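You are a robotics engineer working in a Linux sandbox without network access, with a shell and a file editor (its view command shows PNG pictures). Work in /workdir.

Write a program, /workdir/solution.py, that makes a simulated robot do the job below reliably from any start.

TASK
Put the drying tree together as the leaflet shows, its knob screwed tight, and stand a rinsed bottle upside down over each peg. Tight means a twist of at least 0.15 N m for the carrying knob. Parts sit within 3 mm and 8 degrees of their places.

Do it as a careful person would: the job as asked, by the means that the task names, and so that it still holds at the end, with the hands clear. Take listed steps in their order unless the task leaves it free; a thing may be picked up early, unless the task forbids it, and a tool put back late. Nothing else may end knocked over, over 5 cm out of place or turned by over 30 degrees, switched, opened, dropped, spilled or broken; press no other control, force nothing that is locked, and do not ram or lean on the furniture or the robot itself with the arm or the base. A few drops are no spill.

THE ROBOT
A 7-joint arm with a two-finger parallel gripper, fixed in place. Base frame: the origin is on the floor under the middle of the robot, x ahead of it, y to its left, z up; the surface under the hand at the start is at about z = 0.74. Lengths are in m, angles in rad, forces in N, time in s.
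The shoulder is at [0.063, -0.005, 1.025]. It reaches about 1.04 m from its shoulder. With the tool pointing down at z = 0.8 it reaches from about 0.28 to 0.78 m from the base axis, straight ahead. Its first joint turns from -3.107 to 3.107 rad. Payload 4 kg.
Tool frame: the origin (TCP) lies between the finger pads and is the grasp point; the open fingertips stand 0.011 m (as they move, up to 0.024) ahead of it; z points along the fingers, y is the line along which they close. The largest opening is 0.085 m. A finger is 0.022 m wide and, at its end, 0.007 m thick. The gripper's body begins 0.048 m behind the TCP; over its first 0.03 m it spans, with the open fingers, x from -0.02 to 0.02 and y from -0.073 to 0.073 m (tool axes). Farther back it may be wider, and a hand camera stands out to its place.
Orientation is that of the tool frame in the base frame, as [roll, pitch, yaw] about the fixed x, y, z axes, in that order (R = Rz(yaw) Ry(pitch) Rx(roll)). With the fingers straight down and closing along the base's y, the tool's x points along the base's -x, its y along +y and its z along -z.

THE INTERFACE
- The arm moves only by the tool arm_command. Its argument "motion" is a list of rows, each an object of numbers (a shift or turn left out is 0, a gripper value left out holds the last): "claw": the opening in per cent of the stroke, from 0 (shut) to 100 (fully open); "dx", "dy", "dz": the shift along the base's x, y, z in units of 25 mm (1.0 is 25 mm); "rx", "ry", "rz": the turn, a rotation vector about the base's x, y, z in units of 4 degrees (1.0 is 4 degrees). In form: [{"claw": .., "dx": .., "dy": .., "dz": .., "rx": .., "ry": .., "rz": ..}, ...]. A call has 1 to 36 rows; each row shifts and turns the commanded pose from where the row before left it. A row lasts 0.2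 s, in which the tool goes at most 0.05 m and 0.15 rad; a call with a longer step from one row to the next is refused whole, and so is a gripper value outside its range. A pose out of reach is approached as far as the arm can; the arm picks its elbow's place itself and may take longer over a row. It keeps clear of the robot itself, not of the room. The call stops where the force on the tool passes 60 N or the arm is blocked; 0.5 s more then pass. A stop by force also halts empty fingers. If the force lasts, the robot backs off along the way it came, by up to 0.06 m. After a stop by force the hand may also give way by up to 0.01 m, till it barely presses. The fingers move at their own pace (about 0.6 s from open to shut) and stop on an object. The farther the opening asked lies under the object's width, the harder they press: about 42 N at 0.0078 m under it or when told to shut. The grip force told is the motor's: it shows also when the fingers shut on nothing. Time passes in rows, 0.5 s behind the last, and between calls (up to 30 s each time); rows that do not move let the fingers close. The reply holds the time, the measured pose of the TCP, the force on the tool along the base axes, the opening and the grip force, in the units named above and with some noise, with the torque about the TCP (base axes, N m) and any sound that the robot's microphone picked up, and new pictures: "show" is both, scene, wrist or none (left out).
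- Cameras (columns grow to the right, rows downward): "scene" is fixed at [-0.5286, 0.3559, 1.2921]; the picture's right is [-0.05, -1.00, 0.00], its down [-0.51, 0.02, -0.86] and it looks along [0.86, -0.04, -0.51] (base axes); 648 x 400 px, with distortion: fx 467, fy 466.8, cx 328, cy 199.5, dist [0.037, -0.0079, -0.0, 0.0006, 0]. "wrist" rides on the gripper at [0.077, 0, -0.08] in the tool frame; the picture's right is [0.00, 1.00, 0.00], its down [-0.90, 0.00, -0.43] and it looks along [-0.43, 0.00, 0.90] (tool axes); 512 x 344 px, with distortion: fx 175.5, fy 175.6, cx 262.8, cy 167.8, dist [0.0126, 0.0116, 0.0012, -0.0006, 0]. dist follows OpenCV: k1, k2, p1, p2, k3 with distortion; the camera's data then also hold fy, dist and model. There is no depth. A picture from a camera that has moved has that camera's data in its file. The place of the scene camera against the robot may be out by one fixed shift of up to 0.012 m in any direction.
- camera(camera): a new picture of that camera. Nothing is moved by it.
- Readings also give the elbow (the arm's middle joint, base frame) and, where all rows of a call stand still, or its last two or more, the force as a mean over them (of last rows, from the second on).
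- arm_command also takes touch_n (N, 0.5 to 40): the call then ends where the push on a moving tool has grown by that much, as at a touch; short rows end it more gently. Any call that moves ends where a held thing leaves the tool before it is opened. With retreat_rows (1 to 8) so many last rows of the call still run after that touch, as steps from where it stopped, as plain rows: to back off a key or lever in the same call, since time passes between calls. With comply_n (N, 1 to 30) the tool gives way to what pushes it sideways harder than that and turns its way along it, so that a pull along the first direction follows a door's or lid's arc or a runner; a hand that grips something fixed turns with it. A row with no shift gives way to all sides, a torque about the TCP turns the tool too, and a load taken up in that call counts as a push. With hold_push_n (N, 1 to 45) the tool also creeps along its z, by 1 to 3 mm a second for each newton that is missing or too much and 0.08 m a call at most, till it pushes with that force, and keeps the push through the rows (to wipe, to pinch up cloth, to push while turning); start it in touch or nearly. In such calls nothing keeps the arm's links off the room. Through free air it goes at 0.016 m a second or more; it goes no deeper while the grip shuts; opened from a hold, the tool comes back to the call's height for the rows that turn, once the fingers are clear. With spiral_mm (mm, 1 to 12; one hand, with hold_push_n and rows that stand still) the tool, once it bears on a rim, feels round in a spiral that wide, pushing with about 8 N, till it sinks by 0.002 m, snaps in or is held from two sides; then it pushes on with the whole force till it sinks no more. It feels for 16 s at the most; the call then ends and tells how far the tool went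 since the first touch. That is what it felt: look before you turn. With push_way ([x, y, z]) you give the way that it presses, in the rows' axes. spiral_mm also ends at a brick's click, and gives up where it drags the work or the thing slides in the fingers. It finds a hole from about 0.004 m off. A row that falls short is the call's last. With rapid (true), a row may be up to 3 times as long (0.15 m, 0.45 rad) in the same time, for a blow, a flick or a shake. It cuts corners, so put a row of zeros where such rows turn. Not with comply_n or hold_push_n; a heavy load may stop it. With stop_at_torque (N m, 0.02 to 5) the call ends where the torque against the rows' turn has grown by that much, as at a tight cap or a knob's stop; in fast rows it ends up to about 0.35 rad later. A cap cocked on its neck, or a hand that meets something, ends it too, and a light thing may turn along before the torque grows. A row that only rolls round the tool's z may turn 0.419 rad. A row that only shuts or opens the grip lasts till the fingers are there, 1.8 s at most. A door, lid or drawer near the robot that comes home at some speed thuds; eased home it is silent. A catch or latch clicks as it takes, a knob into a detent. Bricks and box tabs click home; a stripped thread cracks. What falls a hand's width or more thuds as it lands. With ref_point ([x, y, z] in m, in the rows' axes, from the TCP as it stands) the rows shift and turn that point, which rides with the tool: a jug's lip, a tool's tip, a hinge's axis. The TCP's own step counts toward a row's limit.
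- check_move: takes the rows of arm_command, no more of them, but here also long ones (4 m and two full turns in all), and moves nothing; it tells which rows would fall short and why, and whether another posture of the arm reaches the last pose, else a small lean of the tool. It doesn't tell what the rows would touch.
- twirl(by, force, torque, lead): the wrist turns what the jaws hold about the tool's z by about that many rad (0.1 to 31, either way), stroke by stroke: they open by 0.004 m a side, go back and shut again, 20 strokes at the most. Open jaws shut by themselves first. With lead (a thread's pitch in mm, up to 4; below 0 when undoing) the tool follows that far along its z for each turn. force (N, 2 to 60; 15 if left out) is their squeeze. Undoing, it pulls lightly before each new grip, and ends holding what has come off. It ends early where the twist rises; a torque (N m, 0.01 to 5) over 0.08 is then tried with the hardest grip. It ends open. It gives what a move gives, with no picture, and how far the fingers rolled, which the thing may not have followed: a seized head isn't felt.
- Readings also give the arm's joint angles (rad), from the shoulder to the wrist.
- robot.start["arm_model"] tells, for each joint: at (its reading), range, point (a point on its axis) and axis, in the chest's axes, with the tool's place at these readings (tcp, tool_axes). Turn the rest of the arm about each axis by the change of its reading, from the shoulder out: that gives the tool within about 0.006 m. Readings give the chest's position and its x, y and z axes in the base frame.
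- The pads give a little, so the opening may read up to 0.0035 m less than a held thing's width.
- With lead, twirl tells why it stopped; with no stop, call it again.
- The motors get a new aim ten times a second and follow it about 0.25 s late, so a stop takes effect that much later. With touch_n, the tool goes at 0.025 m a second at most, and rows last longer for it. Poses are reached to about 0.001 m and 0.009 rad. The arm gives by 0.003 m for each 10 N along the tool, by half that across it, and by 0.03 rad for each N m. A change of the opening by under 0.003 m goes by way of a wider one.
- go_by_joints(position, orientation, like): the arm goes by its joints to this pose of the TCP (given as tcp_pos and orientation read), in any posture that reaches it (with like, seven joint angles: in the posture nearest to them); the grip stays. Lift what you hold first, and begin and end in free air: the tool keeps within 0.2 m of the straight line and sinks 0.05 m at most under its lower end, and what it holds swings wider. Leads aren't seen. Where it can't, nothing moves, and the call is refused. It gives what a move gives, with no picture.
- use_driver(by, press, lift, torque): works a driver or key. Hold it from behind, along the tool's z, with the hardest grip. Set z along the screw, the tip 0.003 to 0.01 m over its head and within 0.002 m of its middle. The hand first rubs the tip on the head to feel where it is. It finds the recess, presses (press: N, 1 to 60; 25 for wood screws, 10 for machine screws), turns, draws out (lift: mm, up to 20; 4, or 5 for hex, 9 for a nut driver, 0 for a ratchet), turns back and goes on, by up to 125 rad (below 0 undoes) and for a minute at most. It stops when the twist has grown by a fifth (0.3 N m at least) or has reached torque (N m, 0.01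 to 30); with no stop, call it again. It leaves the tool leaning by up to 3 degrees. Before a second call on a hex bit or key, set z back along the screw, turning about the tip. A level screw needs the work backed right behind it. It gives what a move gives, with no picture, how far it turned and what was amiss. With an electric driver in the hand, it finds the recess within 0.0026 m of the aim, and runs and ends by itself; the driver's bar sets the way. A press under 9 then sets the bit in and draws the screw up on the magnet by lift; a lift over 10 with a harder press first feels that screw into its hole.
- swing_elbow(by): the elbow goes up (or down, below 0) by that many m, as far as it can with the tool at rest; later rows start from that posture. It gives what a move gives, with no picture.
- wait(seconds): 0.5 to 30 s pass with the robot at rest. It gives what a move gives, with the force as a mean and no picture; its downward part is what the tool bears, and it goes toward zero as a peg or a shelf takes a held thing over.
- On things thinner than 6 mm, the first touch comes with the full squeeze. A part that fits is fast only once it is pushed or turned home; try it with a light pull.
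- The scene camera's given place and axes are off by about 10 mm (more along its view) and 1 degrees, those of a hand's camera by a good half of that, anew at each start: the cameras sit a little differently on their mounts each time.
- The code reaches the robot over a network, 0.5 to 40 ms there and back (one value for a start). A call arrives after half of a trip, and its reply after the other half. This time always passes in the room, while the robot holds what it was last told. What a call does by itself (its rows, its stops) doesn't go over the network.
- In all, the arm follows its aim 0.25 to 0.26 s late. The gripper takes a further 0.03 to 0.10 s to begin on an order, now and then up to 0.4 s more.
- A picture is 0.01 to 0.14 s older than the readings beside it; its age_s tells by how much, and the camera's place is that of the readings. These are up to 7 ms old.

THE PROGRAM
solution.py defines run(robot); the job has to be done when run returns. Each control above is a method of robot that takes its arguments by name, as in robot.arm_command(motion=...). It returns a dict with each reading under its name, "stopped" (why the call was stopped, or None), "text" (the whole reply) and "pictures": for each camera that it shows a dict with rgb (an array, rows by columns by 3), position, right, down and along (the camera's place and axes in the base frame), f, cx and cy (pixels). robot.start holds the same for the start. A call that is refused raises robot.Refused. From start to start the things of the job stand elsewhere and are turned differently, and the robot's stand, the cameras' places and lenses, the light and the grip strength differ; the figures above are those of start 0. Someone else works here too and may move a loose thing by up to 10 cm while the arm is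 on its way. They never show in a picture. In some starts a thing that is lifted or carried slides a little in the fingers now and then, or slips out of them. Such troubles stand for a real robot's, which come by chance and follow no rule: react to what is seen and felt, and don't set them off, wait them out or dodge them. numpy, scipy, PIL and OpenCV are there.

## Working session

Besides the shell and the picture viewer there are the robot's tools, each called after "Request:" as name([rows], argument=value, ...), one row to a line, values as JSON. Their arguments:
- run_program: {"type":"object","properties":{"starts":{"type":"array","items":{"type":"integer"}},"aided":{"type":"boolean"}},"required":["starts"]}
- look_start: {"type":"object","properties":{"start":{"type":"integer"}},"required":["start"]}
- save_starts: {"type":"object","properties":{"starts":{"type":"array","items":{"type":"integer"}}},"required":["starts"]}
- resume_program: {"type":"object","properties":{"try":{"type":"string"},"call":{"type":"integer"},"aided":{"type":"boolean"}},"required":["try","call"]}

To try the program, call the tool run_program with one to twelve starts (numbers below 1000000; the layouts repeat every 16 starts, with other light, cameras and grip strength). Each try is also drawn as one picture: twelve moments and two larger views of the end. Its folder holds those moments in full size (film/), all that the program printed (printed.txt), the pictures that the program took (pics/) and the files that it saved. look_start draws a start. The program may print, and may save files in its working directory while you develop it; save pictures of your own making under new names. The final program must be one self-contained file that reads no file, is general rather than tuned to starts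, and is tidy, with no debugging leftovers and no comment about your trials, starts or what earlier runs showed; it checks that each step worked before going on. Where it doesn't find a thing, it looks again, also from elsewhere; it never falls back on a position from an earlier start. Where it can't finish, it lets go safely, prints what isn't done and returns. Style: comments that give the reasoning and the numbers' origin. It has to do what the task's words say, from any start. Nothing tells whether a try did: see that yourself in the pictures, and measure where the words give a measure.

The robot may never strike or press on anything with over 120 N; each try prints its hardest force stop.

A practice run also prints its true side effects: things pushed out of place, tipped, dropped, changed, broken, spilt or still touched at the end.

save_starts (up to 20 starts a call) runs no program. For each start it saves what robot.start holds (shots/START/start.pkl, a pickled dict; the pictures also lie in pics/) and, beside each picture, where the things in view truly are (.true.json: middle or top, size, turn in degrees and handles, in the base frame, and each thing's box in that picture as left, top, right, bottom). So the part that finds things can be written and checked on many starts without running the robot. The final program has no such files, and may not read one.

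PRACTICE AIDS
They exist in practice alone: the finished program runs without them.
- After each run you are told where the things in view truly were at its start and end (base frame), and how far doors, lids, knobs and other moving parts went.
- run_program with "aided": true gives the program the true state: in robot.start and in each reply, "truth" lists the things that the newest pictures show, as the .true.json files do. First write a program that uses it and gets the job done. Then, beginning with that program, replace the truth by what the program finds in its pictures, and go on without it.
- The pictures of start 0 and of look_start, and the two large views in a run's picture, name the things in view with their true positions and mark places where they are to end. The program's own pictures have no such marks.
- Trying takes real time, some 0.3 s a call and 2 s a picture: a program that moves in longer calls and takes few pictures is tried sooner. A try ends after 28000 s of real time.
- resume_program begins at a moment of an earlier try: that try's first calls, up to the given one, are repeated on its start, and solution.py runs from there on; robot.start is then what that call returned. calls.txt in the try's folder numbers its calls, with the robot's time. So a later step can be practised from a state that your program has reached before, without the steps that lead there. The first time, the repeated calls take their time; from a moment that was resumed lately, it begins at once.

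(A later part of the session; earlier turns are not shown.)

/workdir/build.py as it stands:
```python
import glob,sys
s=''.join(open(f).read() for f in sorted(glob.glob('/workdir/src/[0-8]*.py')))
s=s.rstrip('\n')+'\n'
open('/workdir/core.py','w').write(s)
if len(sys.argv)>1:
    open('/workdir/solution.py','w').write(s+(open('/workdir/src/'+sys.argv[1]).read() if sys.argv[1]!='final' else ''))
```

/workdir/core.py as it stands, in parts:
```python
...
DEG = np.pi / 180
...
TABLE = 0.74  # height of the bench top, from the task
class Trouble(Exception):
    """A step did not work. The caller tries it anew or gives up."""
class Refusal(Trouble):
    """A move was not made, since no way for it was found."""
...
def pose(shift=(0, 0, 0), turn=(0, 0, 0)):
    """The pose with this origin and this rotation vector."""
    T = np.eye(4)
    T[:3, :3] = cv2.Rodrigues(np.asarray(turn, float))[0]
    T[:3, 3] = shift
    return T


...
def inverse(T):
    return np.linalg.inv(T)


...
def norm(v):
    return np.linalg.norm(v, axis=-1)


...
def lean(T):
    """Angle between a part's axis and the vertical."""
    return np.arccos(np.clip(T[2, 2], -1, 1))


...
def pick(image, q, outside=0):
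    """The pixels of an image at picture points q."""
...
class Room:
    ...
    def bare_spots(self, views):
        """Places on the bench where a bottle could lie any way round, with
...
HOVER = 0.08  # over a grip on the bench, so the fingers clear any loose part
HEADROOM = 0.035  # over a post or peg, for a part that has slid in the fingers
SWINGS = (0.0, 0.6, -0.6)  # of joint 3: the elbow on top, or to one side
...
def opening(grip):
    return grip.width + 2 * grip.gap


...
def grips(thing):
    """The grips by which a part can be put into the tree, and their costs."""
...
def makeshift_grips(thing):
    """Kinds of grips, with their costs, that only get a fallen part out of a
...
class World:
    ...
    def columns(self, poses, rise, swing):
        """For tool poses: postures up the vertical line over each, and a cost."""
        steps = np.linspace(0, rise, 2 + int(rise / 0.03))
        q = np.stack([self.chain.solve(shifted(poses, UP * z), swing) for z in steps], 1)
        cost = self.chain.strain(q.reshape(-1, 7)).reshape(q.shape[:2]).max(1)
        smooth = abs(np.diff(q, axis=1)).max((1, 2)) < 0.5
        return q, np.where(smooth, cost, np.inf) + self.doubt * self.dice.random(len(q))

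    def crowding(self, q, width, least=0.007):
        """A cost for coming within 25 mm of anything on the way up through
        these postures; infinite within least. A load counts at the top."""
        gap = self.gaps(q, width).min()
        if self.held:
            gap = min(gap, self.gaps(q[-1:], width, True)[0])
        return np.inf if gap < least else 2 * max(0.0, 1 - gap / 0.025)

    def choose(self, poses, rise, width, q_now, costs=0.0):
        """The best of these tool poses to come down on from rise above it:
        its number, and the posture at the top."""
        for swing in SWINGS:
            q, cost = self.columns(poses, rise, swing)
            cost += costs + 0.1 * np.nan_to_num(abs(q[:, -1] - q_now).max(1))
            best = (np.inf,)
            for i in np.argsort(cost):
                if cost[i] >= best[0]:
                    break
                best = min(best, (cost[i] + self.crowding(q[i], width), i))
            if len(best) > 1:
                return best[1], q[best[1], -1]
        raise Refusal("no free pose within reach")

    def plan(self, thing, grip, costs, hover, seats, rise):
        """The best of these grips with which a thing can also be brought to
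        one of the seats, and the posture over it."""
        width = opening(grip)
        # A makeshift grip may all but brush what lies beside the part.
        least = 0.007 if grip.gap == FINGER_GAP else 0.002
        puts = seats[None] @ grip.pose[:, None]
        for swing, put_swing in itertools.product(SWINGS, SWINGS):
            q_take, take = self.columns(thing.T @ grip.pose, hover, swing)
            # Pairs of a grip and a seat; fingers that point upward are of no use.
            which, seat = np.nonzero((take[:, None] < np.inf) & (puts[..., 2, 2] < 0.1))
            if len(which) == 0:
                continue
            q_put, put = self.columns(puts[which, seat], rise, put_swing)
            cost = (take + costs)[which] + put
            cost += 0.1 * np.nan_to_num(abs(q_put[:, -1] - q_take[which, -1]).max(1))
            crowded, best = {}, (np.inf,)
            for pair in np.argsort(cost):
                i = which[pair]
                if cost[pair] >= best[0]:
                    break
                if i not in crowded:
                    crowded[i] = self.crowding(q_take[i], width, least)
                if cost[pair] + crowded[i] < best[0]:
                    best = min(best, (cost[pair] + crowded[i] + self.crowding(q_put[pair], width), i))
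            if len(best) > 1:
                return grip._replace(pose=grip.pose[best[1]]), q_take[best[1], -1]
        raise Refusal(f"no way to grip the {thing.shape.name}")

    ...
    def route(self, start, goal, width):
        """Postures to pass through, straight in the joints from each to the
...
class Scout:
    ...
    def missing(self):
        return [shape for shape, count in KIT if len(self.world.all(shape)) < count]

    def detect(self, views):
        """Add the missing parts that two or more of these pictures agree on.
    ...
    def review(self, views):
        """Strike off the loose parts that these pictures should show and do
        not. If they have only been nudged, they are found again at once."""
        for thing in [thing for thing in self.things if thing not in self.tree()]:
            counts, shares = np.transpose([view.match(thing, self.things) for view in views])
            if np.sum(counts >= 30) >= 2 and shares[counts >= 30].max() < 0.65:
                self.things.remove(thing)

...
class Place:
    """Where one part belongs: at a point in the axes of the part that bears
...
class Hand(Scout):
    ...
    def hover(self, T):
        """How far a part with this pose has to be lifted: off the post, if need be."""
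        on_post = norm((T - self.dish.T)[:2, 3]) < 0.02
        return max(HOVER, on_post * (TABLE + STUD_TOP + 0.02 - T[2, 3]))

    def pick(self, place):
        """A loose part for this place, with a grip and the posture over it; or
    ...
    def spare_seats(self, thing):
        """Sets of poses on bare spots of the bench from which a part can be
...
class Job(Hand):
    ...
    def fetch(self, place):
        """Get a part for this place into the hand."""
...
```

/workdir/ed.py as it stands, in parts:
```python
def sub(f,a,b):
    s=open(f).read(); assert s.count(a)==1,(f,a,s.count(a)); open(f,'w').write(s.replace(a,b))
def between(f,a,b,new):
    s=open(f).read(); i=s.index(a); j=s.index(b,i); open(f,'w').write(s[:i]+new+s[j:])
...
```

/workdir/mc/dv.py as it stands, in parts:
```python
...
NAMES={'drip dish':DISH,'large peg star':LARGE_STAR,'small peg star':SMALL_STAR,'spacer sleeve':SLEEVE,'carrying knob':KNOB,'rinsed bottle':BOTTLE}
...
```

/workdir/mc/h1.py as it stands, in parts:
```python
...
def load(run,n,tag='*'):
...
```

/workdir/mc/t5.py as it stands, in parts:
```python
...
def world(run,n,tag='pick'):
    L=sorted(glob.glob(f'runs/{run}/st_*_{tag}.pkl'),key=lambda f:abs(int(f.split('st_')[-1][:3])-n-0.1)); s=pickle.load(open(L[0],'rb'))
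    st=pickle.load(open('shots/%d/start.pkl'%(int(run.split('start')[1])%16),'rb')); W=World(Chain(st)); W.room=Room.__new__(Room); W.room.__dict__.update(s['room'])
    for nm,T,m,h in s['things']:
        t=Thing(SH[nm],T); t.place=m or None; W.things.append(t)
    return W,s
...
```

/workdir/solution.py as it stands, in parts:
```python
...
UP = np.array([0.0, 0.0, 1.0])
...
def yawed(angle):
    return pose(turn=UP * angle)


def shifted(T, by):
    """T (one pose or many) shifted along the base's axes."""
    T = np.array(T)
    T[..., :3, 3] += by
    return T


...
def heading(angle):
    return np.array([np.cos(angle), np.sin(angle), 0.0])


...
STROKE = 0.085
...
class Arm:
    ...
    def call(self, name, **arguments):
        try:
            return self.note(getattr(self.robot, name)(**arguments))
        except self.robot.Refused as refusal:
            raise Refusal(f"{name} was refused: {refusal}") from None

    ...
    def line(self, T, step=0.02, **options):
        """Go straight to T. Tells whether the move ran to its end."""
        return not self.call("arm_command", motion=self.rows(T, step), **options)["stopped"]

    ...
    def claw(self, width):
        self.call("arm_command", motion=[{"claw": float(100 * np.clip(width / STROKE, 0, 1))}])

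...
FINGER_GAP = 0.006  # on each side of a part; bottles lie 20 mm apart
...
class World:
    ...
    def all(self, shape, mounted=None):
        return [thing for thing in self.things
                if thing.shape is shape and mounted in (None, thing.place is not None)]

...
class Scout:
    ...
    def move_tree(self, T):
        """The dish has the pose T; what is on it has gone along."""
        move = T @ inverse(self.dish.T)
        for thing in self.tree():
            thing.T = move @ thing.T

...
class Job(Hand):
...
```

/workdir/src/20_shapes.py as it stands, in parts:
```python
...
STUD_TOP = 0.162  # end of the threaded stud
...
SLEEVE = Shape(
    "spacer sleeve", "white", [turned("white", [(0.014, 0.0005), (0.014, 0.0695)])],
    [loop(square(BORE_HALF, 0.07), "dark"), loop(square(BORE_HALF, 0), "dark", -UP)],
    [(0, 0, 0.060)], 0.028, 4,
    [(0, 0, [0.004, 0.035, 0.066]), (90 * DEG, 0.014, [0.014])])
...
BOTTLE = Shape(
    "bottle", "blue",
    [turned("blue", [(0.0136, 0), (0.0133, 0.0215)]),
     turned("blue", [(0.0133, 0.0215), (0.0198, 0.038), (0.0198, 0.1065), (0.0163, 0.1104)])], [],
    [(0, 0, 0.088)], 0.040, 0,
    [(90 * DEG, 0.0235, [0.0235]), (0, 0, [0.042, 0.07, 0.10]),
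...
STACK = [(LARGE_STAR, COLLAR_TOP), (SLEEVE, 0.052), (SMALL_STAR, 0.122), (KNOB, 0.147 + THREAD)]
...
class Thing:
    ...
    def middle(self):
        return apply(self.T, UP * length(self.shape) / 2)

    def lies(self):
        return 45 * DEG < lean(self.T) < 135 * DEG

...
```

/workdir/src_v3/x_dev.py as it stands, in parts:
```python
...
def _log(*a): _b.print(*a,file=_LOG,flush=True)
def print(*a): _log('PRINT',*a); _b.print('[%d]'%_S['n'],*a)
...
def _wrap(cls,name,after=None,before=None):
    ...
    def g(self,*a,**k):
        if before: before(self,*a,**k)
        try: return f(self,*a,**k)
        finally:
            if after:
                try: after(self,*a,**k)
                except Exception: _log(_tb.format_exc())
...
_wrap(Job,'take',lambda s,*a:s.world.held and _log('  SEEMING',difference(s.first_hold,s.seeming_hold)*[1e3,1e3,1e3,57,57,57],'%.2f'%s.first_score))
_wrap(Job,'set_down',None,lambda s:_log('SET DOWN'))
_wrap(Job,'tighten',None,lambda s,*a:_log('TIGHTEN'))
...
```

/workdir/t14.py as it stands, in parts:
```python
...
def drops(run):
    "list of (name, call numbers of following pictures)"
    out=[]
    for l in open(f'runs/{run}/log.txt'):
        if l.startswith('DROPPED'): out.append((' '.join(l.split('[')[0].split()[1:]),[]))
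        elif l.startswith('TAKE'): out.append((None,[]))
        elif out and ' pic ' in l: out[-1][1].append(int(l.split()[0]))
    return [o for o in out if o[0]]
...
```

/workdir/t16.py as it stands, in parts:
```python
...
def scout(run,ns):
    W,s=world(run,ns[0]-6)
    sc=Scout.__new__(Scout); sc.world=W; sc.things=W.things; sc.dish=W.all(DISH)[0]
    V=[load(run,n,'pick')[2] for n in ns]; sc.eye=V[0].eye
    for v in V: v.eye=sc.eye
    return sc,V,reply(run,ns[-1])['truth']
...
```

```bash
cd /workdir && cat t13.py; echo ------; cat t14.py; echo -----; cat t16.py; echo -----; cat src/x_drop1.py; echo -----; cat t5.py; echo ----; cat h1.py; echo ----; cat ed.py; echo; cat lg.py; ls runs
```

```text
# offline planning Monte Carlo: whole sequence with displaced dishes
from t5 import *
import sys
RUNS={0:'012_start16',1:'012_start17',2:'012_start18',3:'012_start19',4:'012_start4',5:'012_start21',6:'012_start6',7:'012_start7',8:'012_start24',9:'012_start9',10:'011_start10',11:'012_start43',12:'011_start12',13:'011_start13',14:'011_start14',15:'012_start31'}
MAST=[((-0.07, 0.162, TABLE), (-0.07, 0.162, 1.3), 0.035),((-0.07, 0.162, 1.33), (-0.07, 0.162, 1.5), 0.062),((-0.05, 0.03, 1.56), (-0.05, 0.27, 1.56), 0.115)]
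def setup(k,seed):
    W,s=world(RUNS[k],0); W.room.rods=MAST+W.room.rods[2:]
    job=Job.__new__(Job); job.world=W; job.things=W.things; job.dish=W.all(DISH)[0]
    st=pickle.load(open('shots/%d/start.pkl'%k,'rb'))
    rng=np.random.default_rng(seed*100+k)
    import json
    tr=json.load(open(glob.glob(f'shots/{k}/**/*scene*.true.json',recursive=True)[0])); tr=tr['things'] if isinstance(tr,dict) else tr
    if seed:
        was=job.dish.T
        if k in (0,1,7): was=was.copy(); was[:2,3]={0:(.311,.361),1:(.443,.279),7:(.453,.361)}[k]
        for _ in range(200):
            T=shifted(was,heading(rng.uniform(0,7))*rng.uniform(.05,.1))@yawed(rng.normal(0,.08))
            if W.room.on_bench(T[:3,3],.09) and all(norm((t.middle()-T[:3,3])[:2])>.125+{'large peg star':.08,'small peg star':.05,'bottle':.035}.get(t.shape.name,.02) for t in W.things if t is not job.dish) and min(norm((np.array(r[0])-T[:3,3])[:2]) for r in W.room.rods)>.13: job.dish.T=T; break
    return job,W,s['q']
def sim(k,seed):
    job,W,q=setup(k,seed); out=[]; legs=0; tmax=0
    def fill(pl):
        nonlocal q,legs,tmax
        for att in range(3):
            W.doubt=.15*att; W.held=None; t0=time.time()
            try:
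                t,g,q1=job.pick(pl); w=opening(t.shape); way=W.route(q,q1,w)
                W.held=t; W.hold=inverse(g)
                i,q2=W.choose(pl.seats()@g,pl.depth+HEADROOM,w,q1); way2=W.route(q1,q2,t.shape.width)
                W.held=None; t.T=pl.seats()[i]; t.place=pl; q=q2; legs+=len(way)+len(way2)-2; tmax=max(tmax,time.time()-t0); return t
            except Trouble as e: err=str(e); W.held=None; out.append('.')
        out.append(f'{pl.shape.name[:6]}@{(pl.seats()[0][:3,3]-job.dish.T[:3,3]).round(2)}:{err[:14]}')
    places=[Place(sh,job.dish,(0,0,h),STUD_TOP) for sh,h in STACK]
    got=[fill(p) for p in places]
    if all(got):
        got[3].T=shifted(got[3].T,-UP*THREAD)
        for p in [peg for pl in places[::2] for peg in job.pegs(job.occupant(pl))]: fill(p)
    print(k,seed,job.dish.T[:2,3].round(2),'legs',legs,'tmax %.1f'%tmax,*out,flush=True)
if __name__=='__main__':
    for seed in map(int,sys.argv[1].split(',')):
        for k in (map(int,sys.argv[2].split(',')) if len(sys.argv)>2 else range(16)): sim(k,seed)
------
from h1 import *
import re
def drops(run):
    "list of (name, call numbers of following pictures)"
    out=[]
    for l in open(f'runs/{run}/log.txt'):
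        if l.startswith('DROPPED'): out.append((' '.join(l.split('[')[0].split()[1:]),[]))
        elif l.startswith('TAKE'): out.append((None,[]))
        elif out and ' pic ' in l: out[-1][1].append(int(l.split()[0]))
    return [o for o in out if o[0]]
if __name__=='__main__':
  ims=[]
  for k in (0,2,3,5,8,10):
    run=f'013_start{k}'; D=drops(run); row=[]
    for nm,ns in D[:2]:
        for n in ns[:3]:
            s,eye,v,things,held=load(run,n,'pick'); r=reply(run,n)
            u=[u for u in r['truth'] if u['name']==nm]
            im=np.zeros((192,192,3),np.uint8)
            if u:
                q=v.project(np.array(u[0]['centre']))[0]; im=cv2.resize(cv2.getRectSubPix(np.clip(v.rgb,0,255).astype(np.uint8),(64,64),tuple(map(float,q))),(192,192),interpolation=cv2.INTER_CUBIC)
            row.append(im)
    ims+=row+[np.zeros((192,192,3),np.uint8)]*(6-len(row))
  mont(ims,'v/m1.png',6)
-----
from t14 import *
from t5 import world
def scout(run,ns):
    W,s=world(run,ns[0]-6)
    sc=Scout.__new__(Scout); sc.world=W; sc.things=W.things; sc.dish=W.all(DISH)[0]
    V=[load(run,n,'pick')[2] for n in ns]; sc.eye=V[0].eye
    for v in V: v.eye=sc.eye
    return sc,V,reply(run,ns[-1])['truth']
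if __name__=='__main__':
  ims=[]
  for k in (0,2,3,5,8,10):
    run=f'013_start{k}'
    for nm,ns in drops(run):
        sc,V,tr=scout(run,ns); sh=SH[nm]
        for t in [t for t in sc.things if t.shape is sh and (sh is not BOTTLE or min(norm(t.middle()-u['centre']) for u in tr if NAMES.get(u['name']) is sh)>.004)]: sc.things.remove(t)
        old=list(sc.things); sc.missing=lambda sh=sh,sc=sc:[s for s,c in KIT if s is sh and len(sc.world.all(s))<c]; sc.detect(V)
        new=[t for t in sc.things if t not in old]; out=[]
        for t in new:
            u=min((u for u in tr if NAMES.get(u['name']) is sh),key=lambda u:norm(t.middle()-u['centre']))
            out.append(f"{(t.middle()-u['centre'])*1e3} lean {lean(t.T)/DEG:.0f}/{u['tilt']}")
            if sh is KNOB:
                was=t.T; res=[]
                for T in (was,was@pose((0,0,.0685),(np.pi,0,0))):
                    row=[]
                    for v in V:
                        t.T=T; sc.eye.fit([(t,[v],(.003,.003,.003,.03,.03,.05))],sc.things,(3,2,2,2)); row.append(v.closeness(t,sc.things))
                    res.append(row)
                t.T=was; out.append(str(np.subtract(*res).round(3)))
                v=max(V,key=lambda v:v.match(t,sc.things)[0]); q=v.project(t.middle())[0]; im=cv2.resize(cv2.getRectSubPix(np.clip(v.rgb,0,255).astype(np.uint8),(64,64),tuple(map(float,q))),(192,192),interpolation=cv2.INTER_CUBIC)
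                cv2.circle(im,tuple(((v.project(apply(t.T,UP*.08))[0]-q)*3+96).astype(int)),4,(0,255,255),-1); ims.append(im)
        print(k,nm,'missing' if sc.missing() else '',out)
  mont(ims,'v/m1.png',6)
-----
# experiment: drop each kind of part, photograph it
def run(robot):
    job=Job(robot); job.survey(); W=job.world; arm=job.arm
    rng=np.random.default_rng(int(abs(robot.start['tcp_pos'][0])*1e4))
    for shape in (KNOB,SLEEVE,BOTTLE,SMALL_STAR,BOTTLE):
        try:
            if shape is BOTTLE: pl=Place(BOTTLE,job.dish,(0.06,0.06,0.03),0.08)
            else: pl=Place(shape,job.dish,(0,0,.12),STUD_TOP)
            t,g,q=job.pick(pl); job.take(t,g,q)
            at=t.middle(); to=job.dish.T[:3,3]-at; to[2]=0; to/=norm(to)
            d=to*rng.uniform(0,.04)+UP*rng.uniform(-.02,.04)
            T=shifted(arm.T,d)@pose(turn=(0,rng.choice([-1,1])*rng.uniform(.1,.3),0))
            rows=arm.rows(T,.02); rows=[dict(r) for r in rows]; rows[-1]['claw']=100*(shape.width+.02)/STROKE
            arm.call('arm_command',motion=rows+[{'dx':0.}]*5)
            _log('DROPPED',shape.name,at*1e3,arm.reply.get('heard'))
            W.held=None; job.things.remove(t); arm.line(shifted(arm.T,UP*.1))
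            for st in job.stations(at)[:3]:
                job.look_from(*st)
            for u in _S['truth']:
                if _NAMES.get(u['name']) is shape: _log('TRUE',u['name'],u['centre'],u['tilt'],u['yaw'])
        except Trouble as e: print(e)
-----
from h1 import *
def world(run,n,tag='pick'):
    L=sorted(glob.glob(f'runs/{run}/st_*_{tag}.pkl'),key=lambda f:abs(int(f.split('st_')[-1][:3])-n-0.1)); s=pickle.load(open(L[0],'rb'))
    st=pickle.load(open('shots/%d/start.pkl'%(int(run.split('start')[1])%16),'rb')); W=World(Chain(st)); W.room=Room.__new__(Room); W.room.__dict__.update(s['room'])
    for nm,T,m,h in s['things']:
        t=Thing(SH[nm],T); t.place=m or None; W.things.append(t)
    return W,s
if __name__=='__main__':
    W,s=world('011_start7',72); t=W.all(SLEEVE)[0]; print([round(o-t.T[:3,3]@n,3) for n,o in W.room.planes], (t.T[:3,3]@W.room.back-W.room.front))
    P,c=grips(t); q,cost=W.columns(t.T@P,HOVER,0); ok=np.nonzero(cost<9)[0]; print(len(P),len(ok))
    g=np.array([W.gaps(q[i],opening(SLEEVE)).min() for i in ok]); o=np.argsort(-g)[:8]; print(g[o]*1e3,c[ok][o],cost[ok][o])
    print([np.round(r[0],2).tolist() for r in W.room.rods[2::2]])
----
from dv import *
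import glob,sys
SH={x.name:x for x in NAMES.values()}
def reply(run,n):
    r=pickle.load(open(f'runs/{run}/r_{n:03d}.pkl','rb')); r['pictures']['wrist']['rgb']=cv2.imdecode(r['pictures']['wrist']['rgb'],1); return r
def load(run,n,tag='*'):
    L=sorted(glob.glob(f'runs/{run}/st_*_{tag}.pkl'),key=lambda f:abs(int(f.split('st_')[-1][:3])-n-0.1))
    s=pickle.load(open(L[0],'rb')); r=reply(run,n)
    eye=Eye(r['pictures']['wrist']['rgb']); eye.gains=s['gains']; eye.mount=s['mount']; eye.calibrated=True
    v=View(r,eye); things=[];held=None
    for nm,T,m,h in s['things']:
        t=Thing(SH[nm],T); t.place=m or None; things.append(t)
        if h: held=t; t.T=v.tool@s['hold']
    return s,eye,v,things,held
----
def sub(f,a,b):
    s=open(f).read(); assert s.count(a)==1,(f,a,s.count(a)); open(f,'w').write(s.replace(a,b))
def between(f,a,b,new):
    s=open(f).read(); i=s.index(a); j=s.index(b,i); open(f,'w').write(s[:i]+new+s[j:])
B,H,E,R,A,P,S,J,X=['src/'+n+'.py' for n in ('10_base','20_shapes','30_eye','40_room','50_arm','60_plan','70_scout','80_job','x_dev')]

# python3 lg.py run from to : log lines between call numbers
import sys,re
run,a,b=sys.argv[1],int(sys.argv[2]),int(sys.argv[3]); n=0; pat=sys.argv[4] if len(sys.argv)>4 else ''
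for l in open(f'runs/{run}/log.txt'):
    m=re.match(r'  (\d+) ',l)
    if m: n=int(m.group(1))
    if a<=n<=b and re.search(pat,l): print(re.sub(r'\s+',' ',l.replace('arm_c','').replace(': the force on the tool changed by as much as was asked; the commanded pose',''))[:190])
002_start0
003_start0
004_start0
005_start0
006_start0
007_start10
007_start12
007_start15
007_start2
007_start4
007_start5
007_start6
007_start7
008_start0
008_start12
008_start13
008_start15
008_start2
008_start5
008_start7
008_start9
009_start0
010_start1
010_start2
010_start3
010_start4
011_start10
011_start11
011_start12
011_start13
011_start14
011_start3
011_start4
011_start5
011_start6
011_start7
011_start8
011_start9
012_start16
012_start17
012_start18
012_start19
012_start21
012_start24
012_start31
012_start4
012_start43
012_start6
012_start7
012_start9
013_start0
013_start10
013_start2
013_start3
013_start5
013_start8
```

```bash
cd /workdir && python3 - <<'E'
from ed import *
sub('t13.py',"t,g,q1=job.pick(pl); w=opening(t.shape); way=W.route(q,q1,w)\n                W.held=t; W.hold=inverse(g)\n                i,q2=W.choose(pl.seats()@g,","c=job.pick(pl)\n                if not c: raise Trouble('no pick')\n                t,G,q1=c; g=G.pose; w=opening(G); way=W.route(q,q1,w)\n                W.held=t; W.hold=inverse(g)\n                i,q2=W.choose(pl.seats()@g,")
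sub(X,"_wrap(Job,'set_down',None,lambda s:_log('SET DOWN'))","_wrap(Job,'set_down',None,lambda s,*a:_log('SET DOWN',len(a)))\n_wrap(Job,'shift',None,lambda s,sh:_log('SHIFT',sh.name))\n_wrap(Job,'recover',None,lambda s,*a:_log('RECOVER',s.unsure_near*1e3))")
E
python3 build.py x_dev.py; cat dv.py; time python3 t13.py 0 0,5,9
cat > t17.py <<'E'
# offline: after a drop, what would fetch() do?
from t16 import *
import time
MAST=[((-0.07, 0.162, TABLE), (-0.07, 0.162, 1.3), 0.035),((-0.07, 0.162, 1.33), (-0.07, 0.162, 1.5), 0.062),((-0.05, 0.03, 1.56), (-0.05, 0.27, 1.56), 0.115)]
for k in map(int,sys.argv[1].split(',')):
    run=f'013_start{k}'
    for nm,ns in drops(run):
        sc,V,tr=scout(run,ns); sh=SH[nm]; sc.__class__=Job; W=sc.world
        for t in [t for t in sc.things if t.shape is sh and (sh is not BOTTLE or min(norm(t.middle()-u['centre']) for u in tr if NAMES.get(u['name']) is sh)>.004)]: sc.things.remove(t)
        old=list(sc.things); t0=time.time(); sc.review(V); gone=[t.shape.name for t in old if t not in sc.things]; old=list(sc.things); sc.detect(V); t1=time.time()
        new=[t for t in sc.things if t not in old]
        sc.overviews=V+[load(run,n,'pick')[2] for n in sorted(int(f[-7:-4]) for f in glob.glob(f'runs/{run}/r_*.pkl'))[4:12]]
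        print(k,nm,'gone',gone,'new',[(t.shape.name,round(lean(t.T)/DEG)) for t in new],'missing',[m.name for m in sc.missing()],'%.1fs'%(t1-t0),'spots',len(W.room.bare_spots(sc.overviews)))
        for t in new:
            t0=time.time()
            pl=Place(BOTTLE,sc.dish,(0.06,0.06,0.03),0.084) if t.shape is BOTTLE else Place(t.shape,sc.dish,(0,0,dict((a.name,b) for a,b in STACK)[t.shape.name]),STUD_TOP)
            res='none'
            try:
                if t.shape is SLEEVE and t.lies(): raise Refusal('')
                W.plan(t,*grips(t),sc.hover(t.T),pl.seats(),pl.depth+HEADROOM); res='direct'
            except Refusal:
                for (a,seats),(b,(grip,costs)) in itertools.product(enumerate(sc.spare_seats(t)),enumerate(makeshift_grips(t))):
                    try: g,q=W.plan(t,grip,costs,sc.hover(t.T),seats,HOVER); res=f'shift seats{a} kind{b} w{g.width} n={len(seats)}x{len(grip.pose)}'; break
                    except Refusal: pass
            print('     ',t.shape.name,res,'%.1fs'%(time.time()-t0),flush=True)
E
time timeout 500 python3 t17.py 0
```

```text
from core import *
from mont import mont
import pickle,time
np.set_printoptions(precision=2,suppress=True,linewidth=170)
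NAMES={'drip dish':DISH,'large peg star':LARGE_STAR,'small peg star':SMALL_STAR,'spacer sleeve':SLEEVE,'carrying knob':KNOB,'rinsed bottle':BOTTLE}
def truth_things(tr):
    out=[]
    for t in tr:
        sh=NAMES.get(t['name'])
        if not sh: continue
        c=np.array(t['centre'])
        if sh is BOTTLE and t['tilt']>45:
            T=pose((c[0],c[1],.7635),UP*(t['yaw']+90)*DEG)@pose(turn=(0,np.pi/2,0))@pose((0,0,-.055))
        else: T=pose((c[0],c[1],t['foot_top_z'][0]),UP*t['yaw']*DEG)
        out.append(Thing(sh,T))
    return out
def draw(view,things,k=2,hand=True):
    im=cv2.resize(np.clip(view.rgb,0,255).astype(np.uint8),None,fx=k,fy=k,interpolation=cv2.INTER_CUBIC).copy()
    if hand:
        cs,_=cv2.findContours(cv2.resize(view.open.astype(np.uint8),None,fx=k,fy=k),cv2.RETR_LIST,cv2.CHAIN_APPROX_SIMPLE); cv2.drawContours(im,cs,-1,(255,255,0),1)
    for t in things:
        l=view.outline(t,view.cover(t,things))
        if not len(l.points): continue
        e=view.edges(l,3)
        for q,m in zip(view.project(l.points)[0],e):
            cv2.circle(im,tuple(((q+.5)*k*8-4).astype(int)),6,(255,0,255) if abs(m)<1.3 else (255,0,0),-1,cv2.LINE_AA,3)
    return im
0 0 [0.22 0.36] legs 48 tmax 5.9
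5 0 [ 0.42 -0.02] legs 48 tmax 3.4
9 0 [0.37 0.28] legs 49 tmax 2.6
0 carrying knob gone [] new [('carrying knob', 90)] missing [] 1.5s spots 7
      carrying knob direct 0.2s
0 spacer sleeve gone [] new [('carrying knob', 90), ('spacer sleeve', 90)] missing [] 3.1s spots 8
      carrying knob shift seats0 kind1 w0.0685 n=288x14 60.2s
      spacer sleeve shift seats1 kind1 w0.07 n=288x14 82.6s
0 bottle gone [] new [('bottle', 90)] missing ['carrying knob', 'spacer sleeve'] 6.3s spots 7
      bottle direct 0.2s
0 small peg star gone [] new [('small peg star', 0), ('bottle', 90), ('carrying knob', 90), ('spacer sleeve', 90)] missing [] 7.5s spots 8
      small peg star direct 1.4s
      bottle direct 0.3s
      carrying knob shift seats0 kind1 w0.0685 n=288x14 56.8s
      spacer sleeve shift seats1 kind1 w0.07 n=288x14 83.5s
0 bottle gone [] new [('small peg star', 0), ('bottle', 90), ('bottle', 90)] missing ['carrying knob', 'spacer sleeve'] 8.8s spots 8
      small peg star direct 0.9s
      bottle direct 0.2s
      bottle shift seats0 kind1 w0.027 n=288x74 63.2s
real	1m13.482s
user	1m41.853s
sys	0m12.499s

real	6m22.881s
user	6m17.822s
sys	0m4.943s
```

```bash
cd /workdir && python3 - <<'E'
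from ed import *
between(P,"        for swing, put_swing in itertools.product(SWINGS, SWINGS):","        raise Refusal(f\"no way to grip",'''        for swing in SWINGS:
            q_take, take = self.columns(thing.T @ grip.pose, hover, swing)
            for i in np.nonzero(take < np.inf)[0]:
                take[i] += costs[i] + self.crowding(q_take[i], width, least)
            # Pairs of a grip and a seat; fingers that point upward are of no
            # use. Many pairs are all but alike, so a sample of them will do.
            pairs = np.argwhere((take[:, None] < np.inf) & (puts[..., 2, 2] < 0.1))
            which, seat = self.dice.permutation(pairs)[:3000].T
            with suppress(Refusal):
                pair, _ = self.choose(puts[which, seat], rise, width, q_take[which, -1], take[which])
                return grip._replace(pose=grip.pose[which[pair]]), q_take[which[pair], -1]
''')
sub(P,'''        its number, and the posture at the top."""
        for swing in SWINGS:
''','''        its number, and the posture at the top."""
        for swing in SWINGS if len(poses) else ():
''')
E
python3 build.py x_dev.py; time python3 t13.py 0 0,5,9;  time timeout 500 python3 t17.py 0,2
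```

```text
0 0 [0.22 0.36] legs 48 tmax 5.8
5 0 [ 0.42 -0.02] legs 48 tmax 3.0
9 0 [0.37 0.28] legs 49 tmax 3.1
0 carrying knob gone [] new [('carrying knob', 90)] missing [] 2.0s spots 7
      carrying knob direct 0.1s
0 spacer sleeve gone [] new [('carrying knob', 90), ('spacer sleeve', 90)] missing [] 2.9s spots 8
      carrying knob shift seats0 kind1 w0.0685 n=288x14 3.6s
      spacer sleeve shift seats1 kind1 w0.07 n=288x14 8.7s
0 bottle gone [] new [('bottle', 90)] missing ['carrying knob', 'spacer sleeve'] 7.3s spots 7
      bottle direct 0.3s
0 small peg star gone [] new [('small peg star', 0), ('bottle', 90), ('carrying knob', 90), ('spacer sleeve', 90)] missing [] 6.8s spots 8
      small peg star direct 1.0s
      bottle direct 0.2s
      carrying knob shift seats0 kind1 w0.0685 n=288x14 2.7s
      spacer sleeve shift seats1 kind1 w0.07 n=288x14 9.2s
0 bottle gone [] new [('small peg star', 0), ('bottle', 90), ('bottle', 90)] missing ['carrying knob', 'spacer sleeve'] 9.6s spots 8
      small peg star direct 1.5s
      bottle direct 0.4s
      bottle shift seats0 kind1 w0.027 n=288x74 4.1s
2 carrying knob gone [] new [('carrying knob', 90)] missing [] 2.0s spots 4
      carrying knob none 2.8s
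2 spacer sleeve gone [] new [('spacer sleeve', 90)] missing ['carrying knob'] 4.0s spots 4
      spacer sleeve shift seats0 kind0 w0.028 n=72x222 1.0s
2 bottle gone [] new [('bottle', 90)] missing ['carrying knob', 'spacer sleeve'] 10.1s spots 5
      bottle shift seats0 kind1 w0.027 n=216x74 3.5s
2 small peg star gone [] new [('small peg star', 0), ('bottle', 90), ('carrying knob', 90), ('spacer sleeve', 90)] missing [] 6.5s spots 5
      small peg star direct 1.8s
      bottle shift seats0 kind1 w0.027 n=216x74 3.5s
      carrying knob none 2.7s
      spacer sleeve shift seats0 kind0 w0.028 n=72x222 1.7s
real	1m21.254s
user	1m52.033s
sys	0m13.791s

real	1m51.383s
user	1m50.431s
sys	0m2.381s
```

```bash
cd /workdir && cat > src/x_fault.py <<'E'

# ---- fault injection ----
_F={'todo':None}
_take=Job.take
def _ftake(self,thing,grip,q):
    _take(self,thing,grip,q)
    arm=self.arm; rng=_F['rng']; sh=thing.shape
    if not self.world.held or grip.gap!=FINGER_GAP: return
    key='bottle%d'%len(self.world.all(BOTTLE,mounted=True)) if sh is BOTTLE else sh.name.split()[0]
    if 'drop '+key in _F['todo']:
        _F['todo'].remove('drop '+key)
        at=thing.middle(); to=self.dish.T[:3,3]-at; to[2]=0; to/=norm(to)
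        T=shifted(arm.T,to*rng.uniform(0,.02)+UP*rng.uniform(-.02,.02))@pose(turn=(0,rng.choice([-1,1])*rng.uniform(.05,.2),0))
        rows=[dict(r) for r in arm.rows(T,.02)]; rows[-1]['claw']=100*(sh.width+.02)/STROKE
        arm.call('arm_command',motion=rows+[{'dx':0.}]*5)
        _log('DROPPED',sh.name,at*1e3); arm.line(shifted(arm.T,UP*.03)); arm.claw(0)
    if 'dish '+key in _F['todo']:
        _F['todo'].remove('dish '+key)
        _log('DISH SHIFTED'); self.move_tree(shifted(self.dish.T,heading(rng.uniform(0,7))*rng.uniform(.02,.08))@yawed(rng.normal(0,.1)))
Job.take=_ftake
_pegs=Job.pegs
def _fpegs(self,star):
    if 'tray' in _F['todo']:
        _F['todo'].remove('tray'); B=self.world.all(BOTTLE); b=B[0]; d=heading(_F['rng'].uniform(0,7))*.06
        for t in sorted(B,key=lambda t:norm(t.middle()-b.middle()))[:4]: t.T=shifted(t.T,d)
        _log('TRAY SHIFTED')
    return _pegs(self,star)
Job.pegs=_fpegs
_PLANS={0:['drop spacer','drop bottle1'],1:['drop carrying','dish spacer'],2:['drop large','drop bottle5','tray'],3:['drop spacer','dish bottle2'],
        4:['drop carrying','drop bottle0'],5:['drop small','drop bottle2','dish large'],6:['drop spacer','drop bottle4'],7:['drop carrying','dish bottle6'],
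        8:['drop bottle0','drop bottle3','dish carrying'],9:['drop spacer','tray'],10:['drop carrying','drop bottle7'],11:['drop spacer','drop carrying'],
        12:['drop spacer','drop bottle1'],13:['drop carrying','drop bottle6'],14:['drop large','drop small'],15:['drop spacer','drop bottle2']}
_TCP=%TCP%
_run=run
def run(robot):
    k=int(np.argmin(norm(np.array(_TCP)-np.r_[robot.start['tcp_pos']])))
    _F['todo']=list(_PLANS[k]); _F['rng']=np.random.default_rng(k+%SEED%); _log('FAULTS',k,_F['todo'])
    _run(robot)
E
cat > bf.py <<'E'
import pickle,sys,os
T=[[round(float(x),4) for x in pickle.load(open(f'shots/{k}/start.pkl','rb'))['tcp_pos']] for k in range(16)]
open('src/x_tmp.py','w').write(open('src/x_dev.py').read()+open('src/x_fault.py').read().replace('%TCP%',str(T)).replace('%SEED%',sys.argv[1]))
os.system('python3 build.py x_tmp.py'); print(T)
E
python3 bf.py 100; python3 -c "import ast;ast.parse(open('solution.py').read())"; rm -rf src_v4; cp -r src src_v4
```

```text
[[0.4087, 0.2688, 1.0905], [0.281, 0.3639, 1.0446], [0.4601, -0.0075, 1.0653], [0.2971, 0.3012, 1.0311], [0.0833, 0.4521, 1.0695], [0.3434, 0.3297, 1.0741], [0.4757, 0.2626, 1.0279], [0.0622, 0.4635, 1.0536], [0.3253, 0.2993, 1.0051], [0.4705, 0.0973, 1.0114], [0.2509, 0.3853, 1.0818], [0.2714, 0.3711, 0.9975], [0.1677, 0.4282, 1.0347], [0.4245, 0.1769, 1.0316], [0.2333, 0.3965, 1.0205], [0.2746, -0.3687, 1.0678]]
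```

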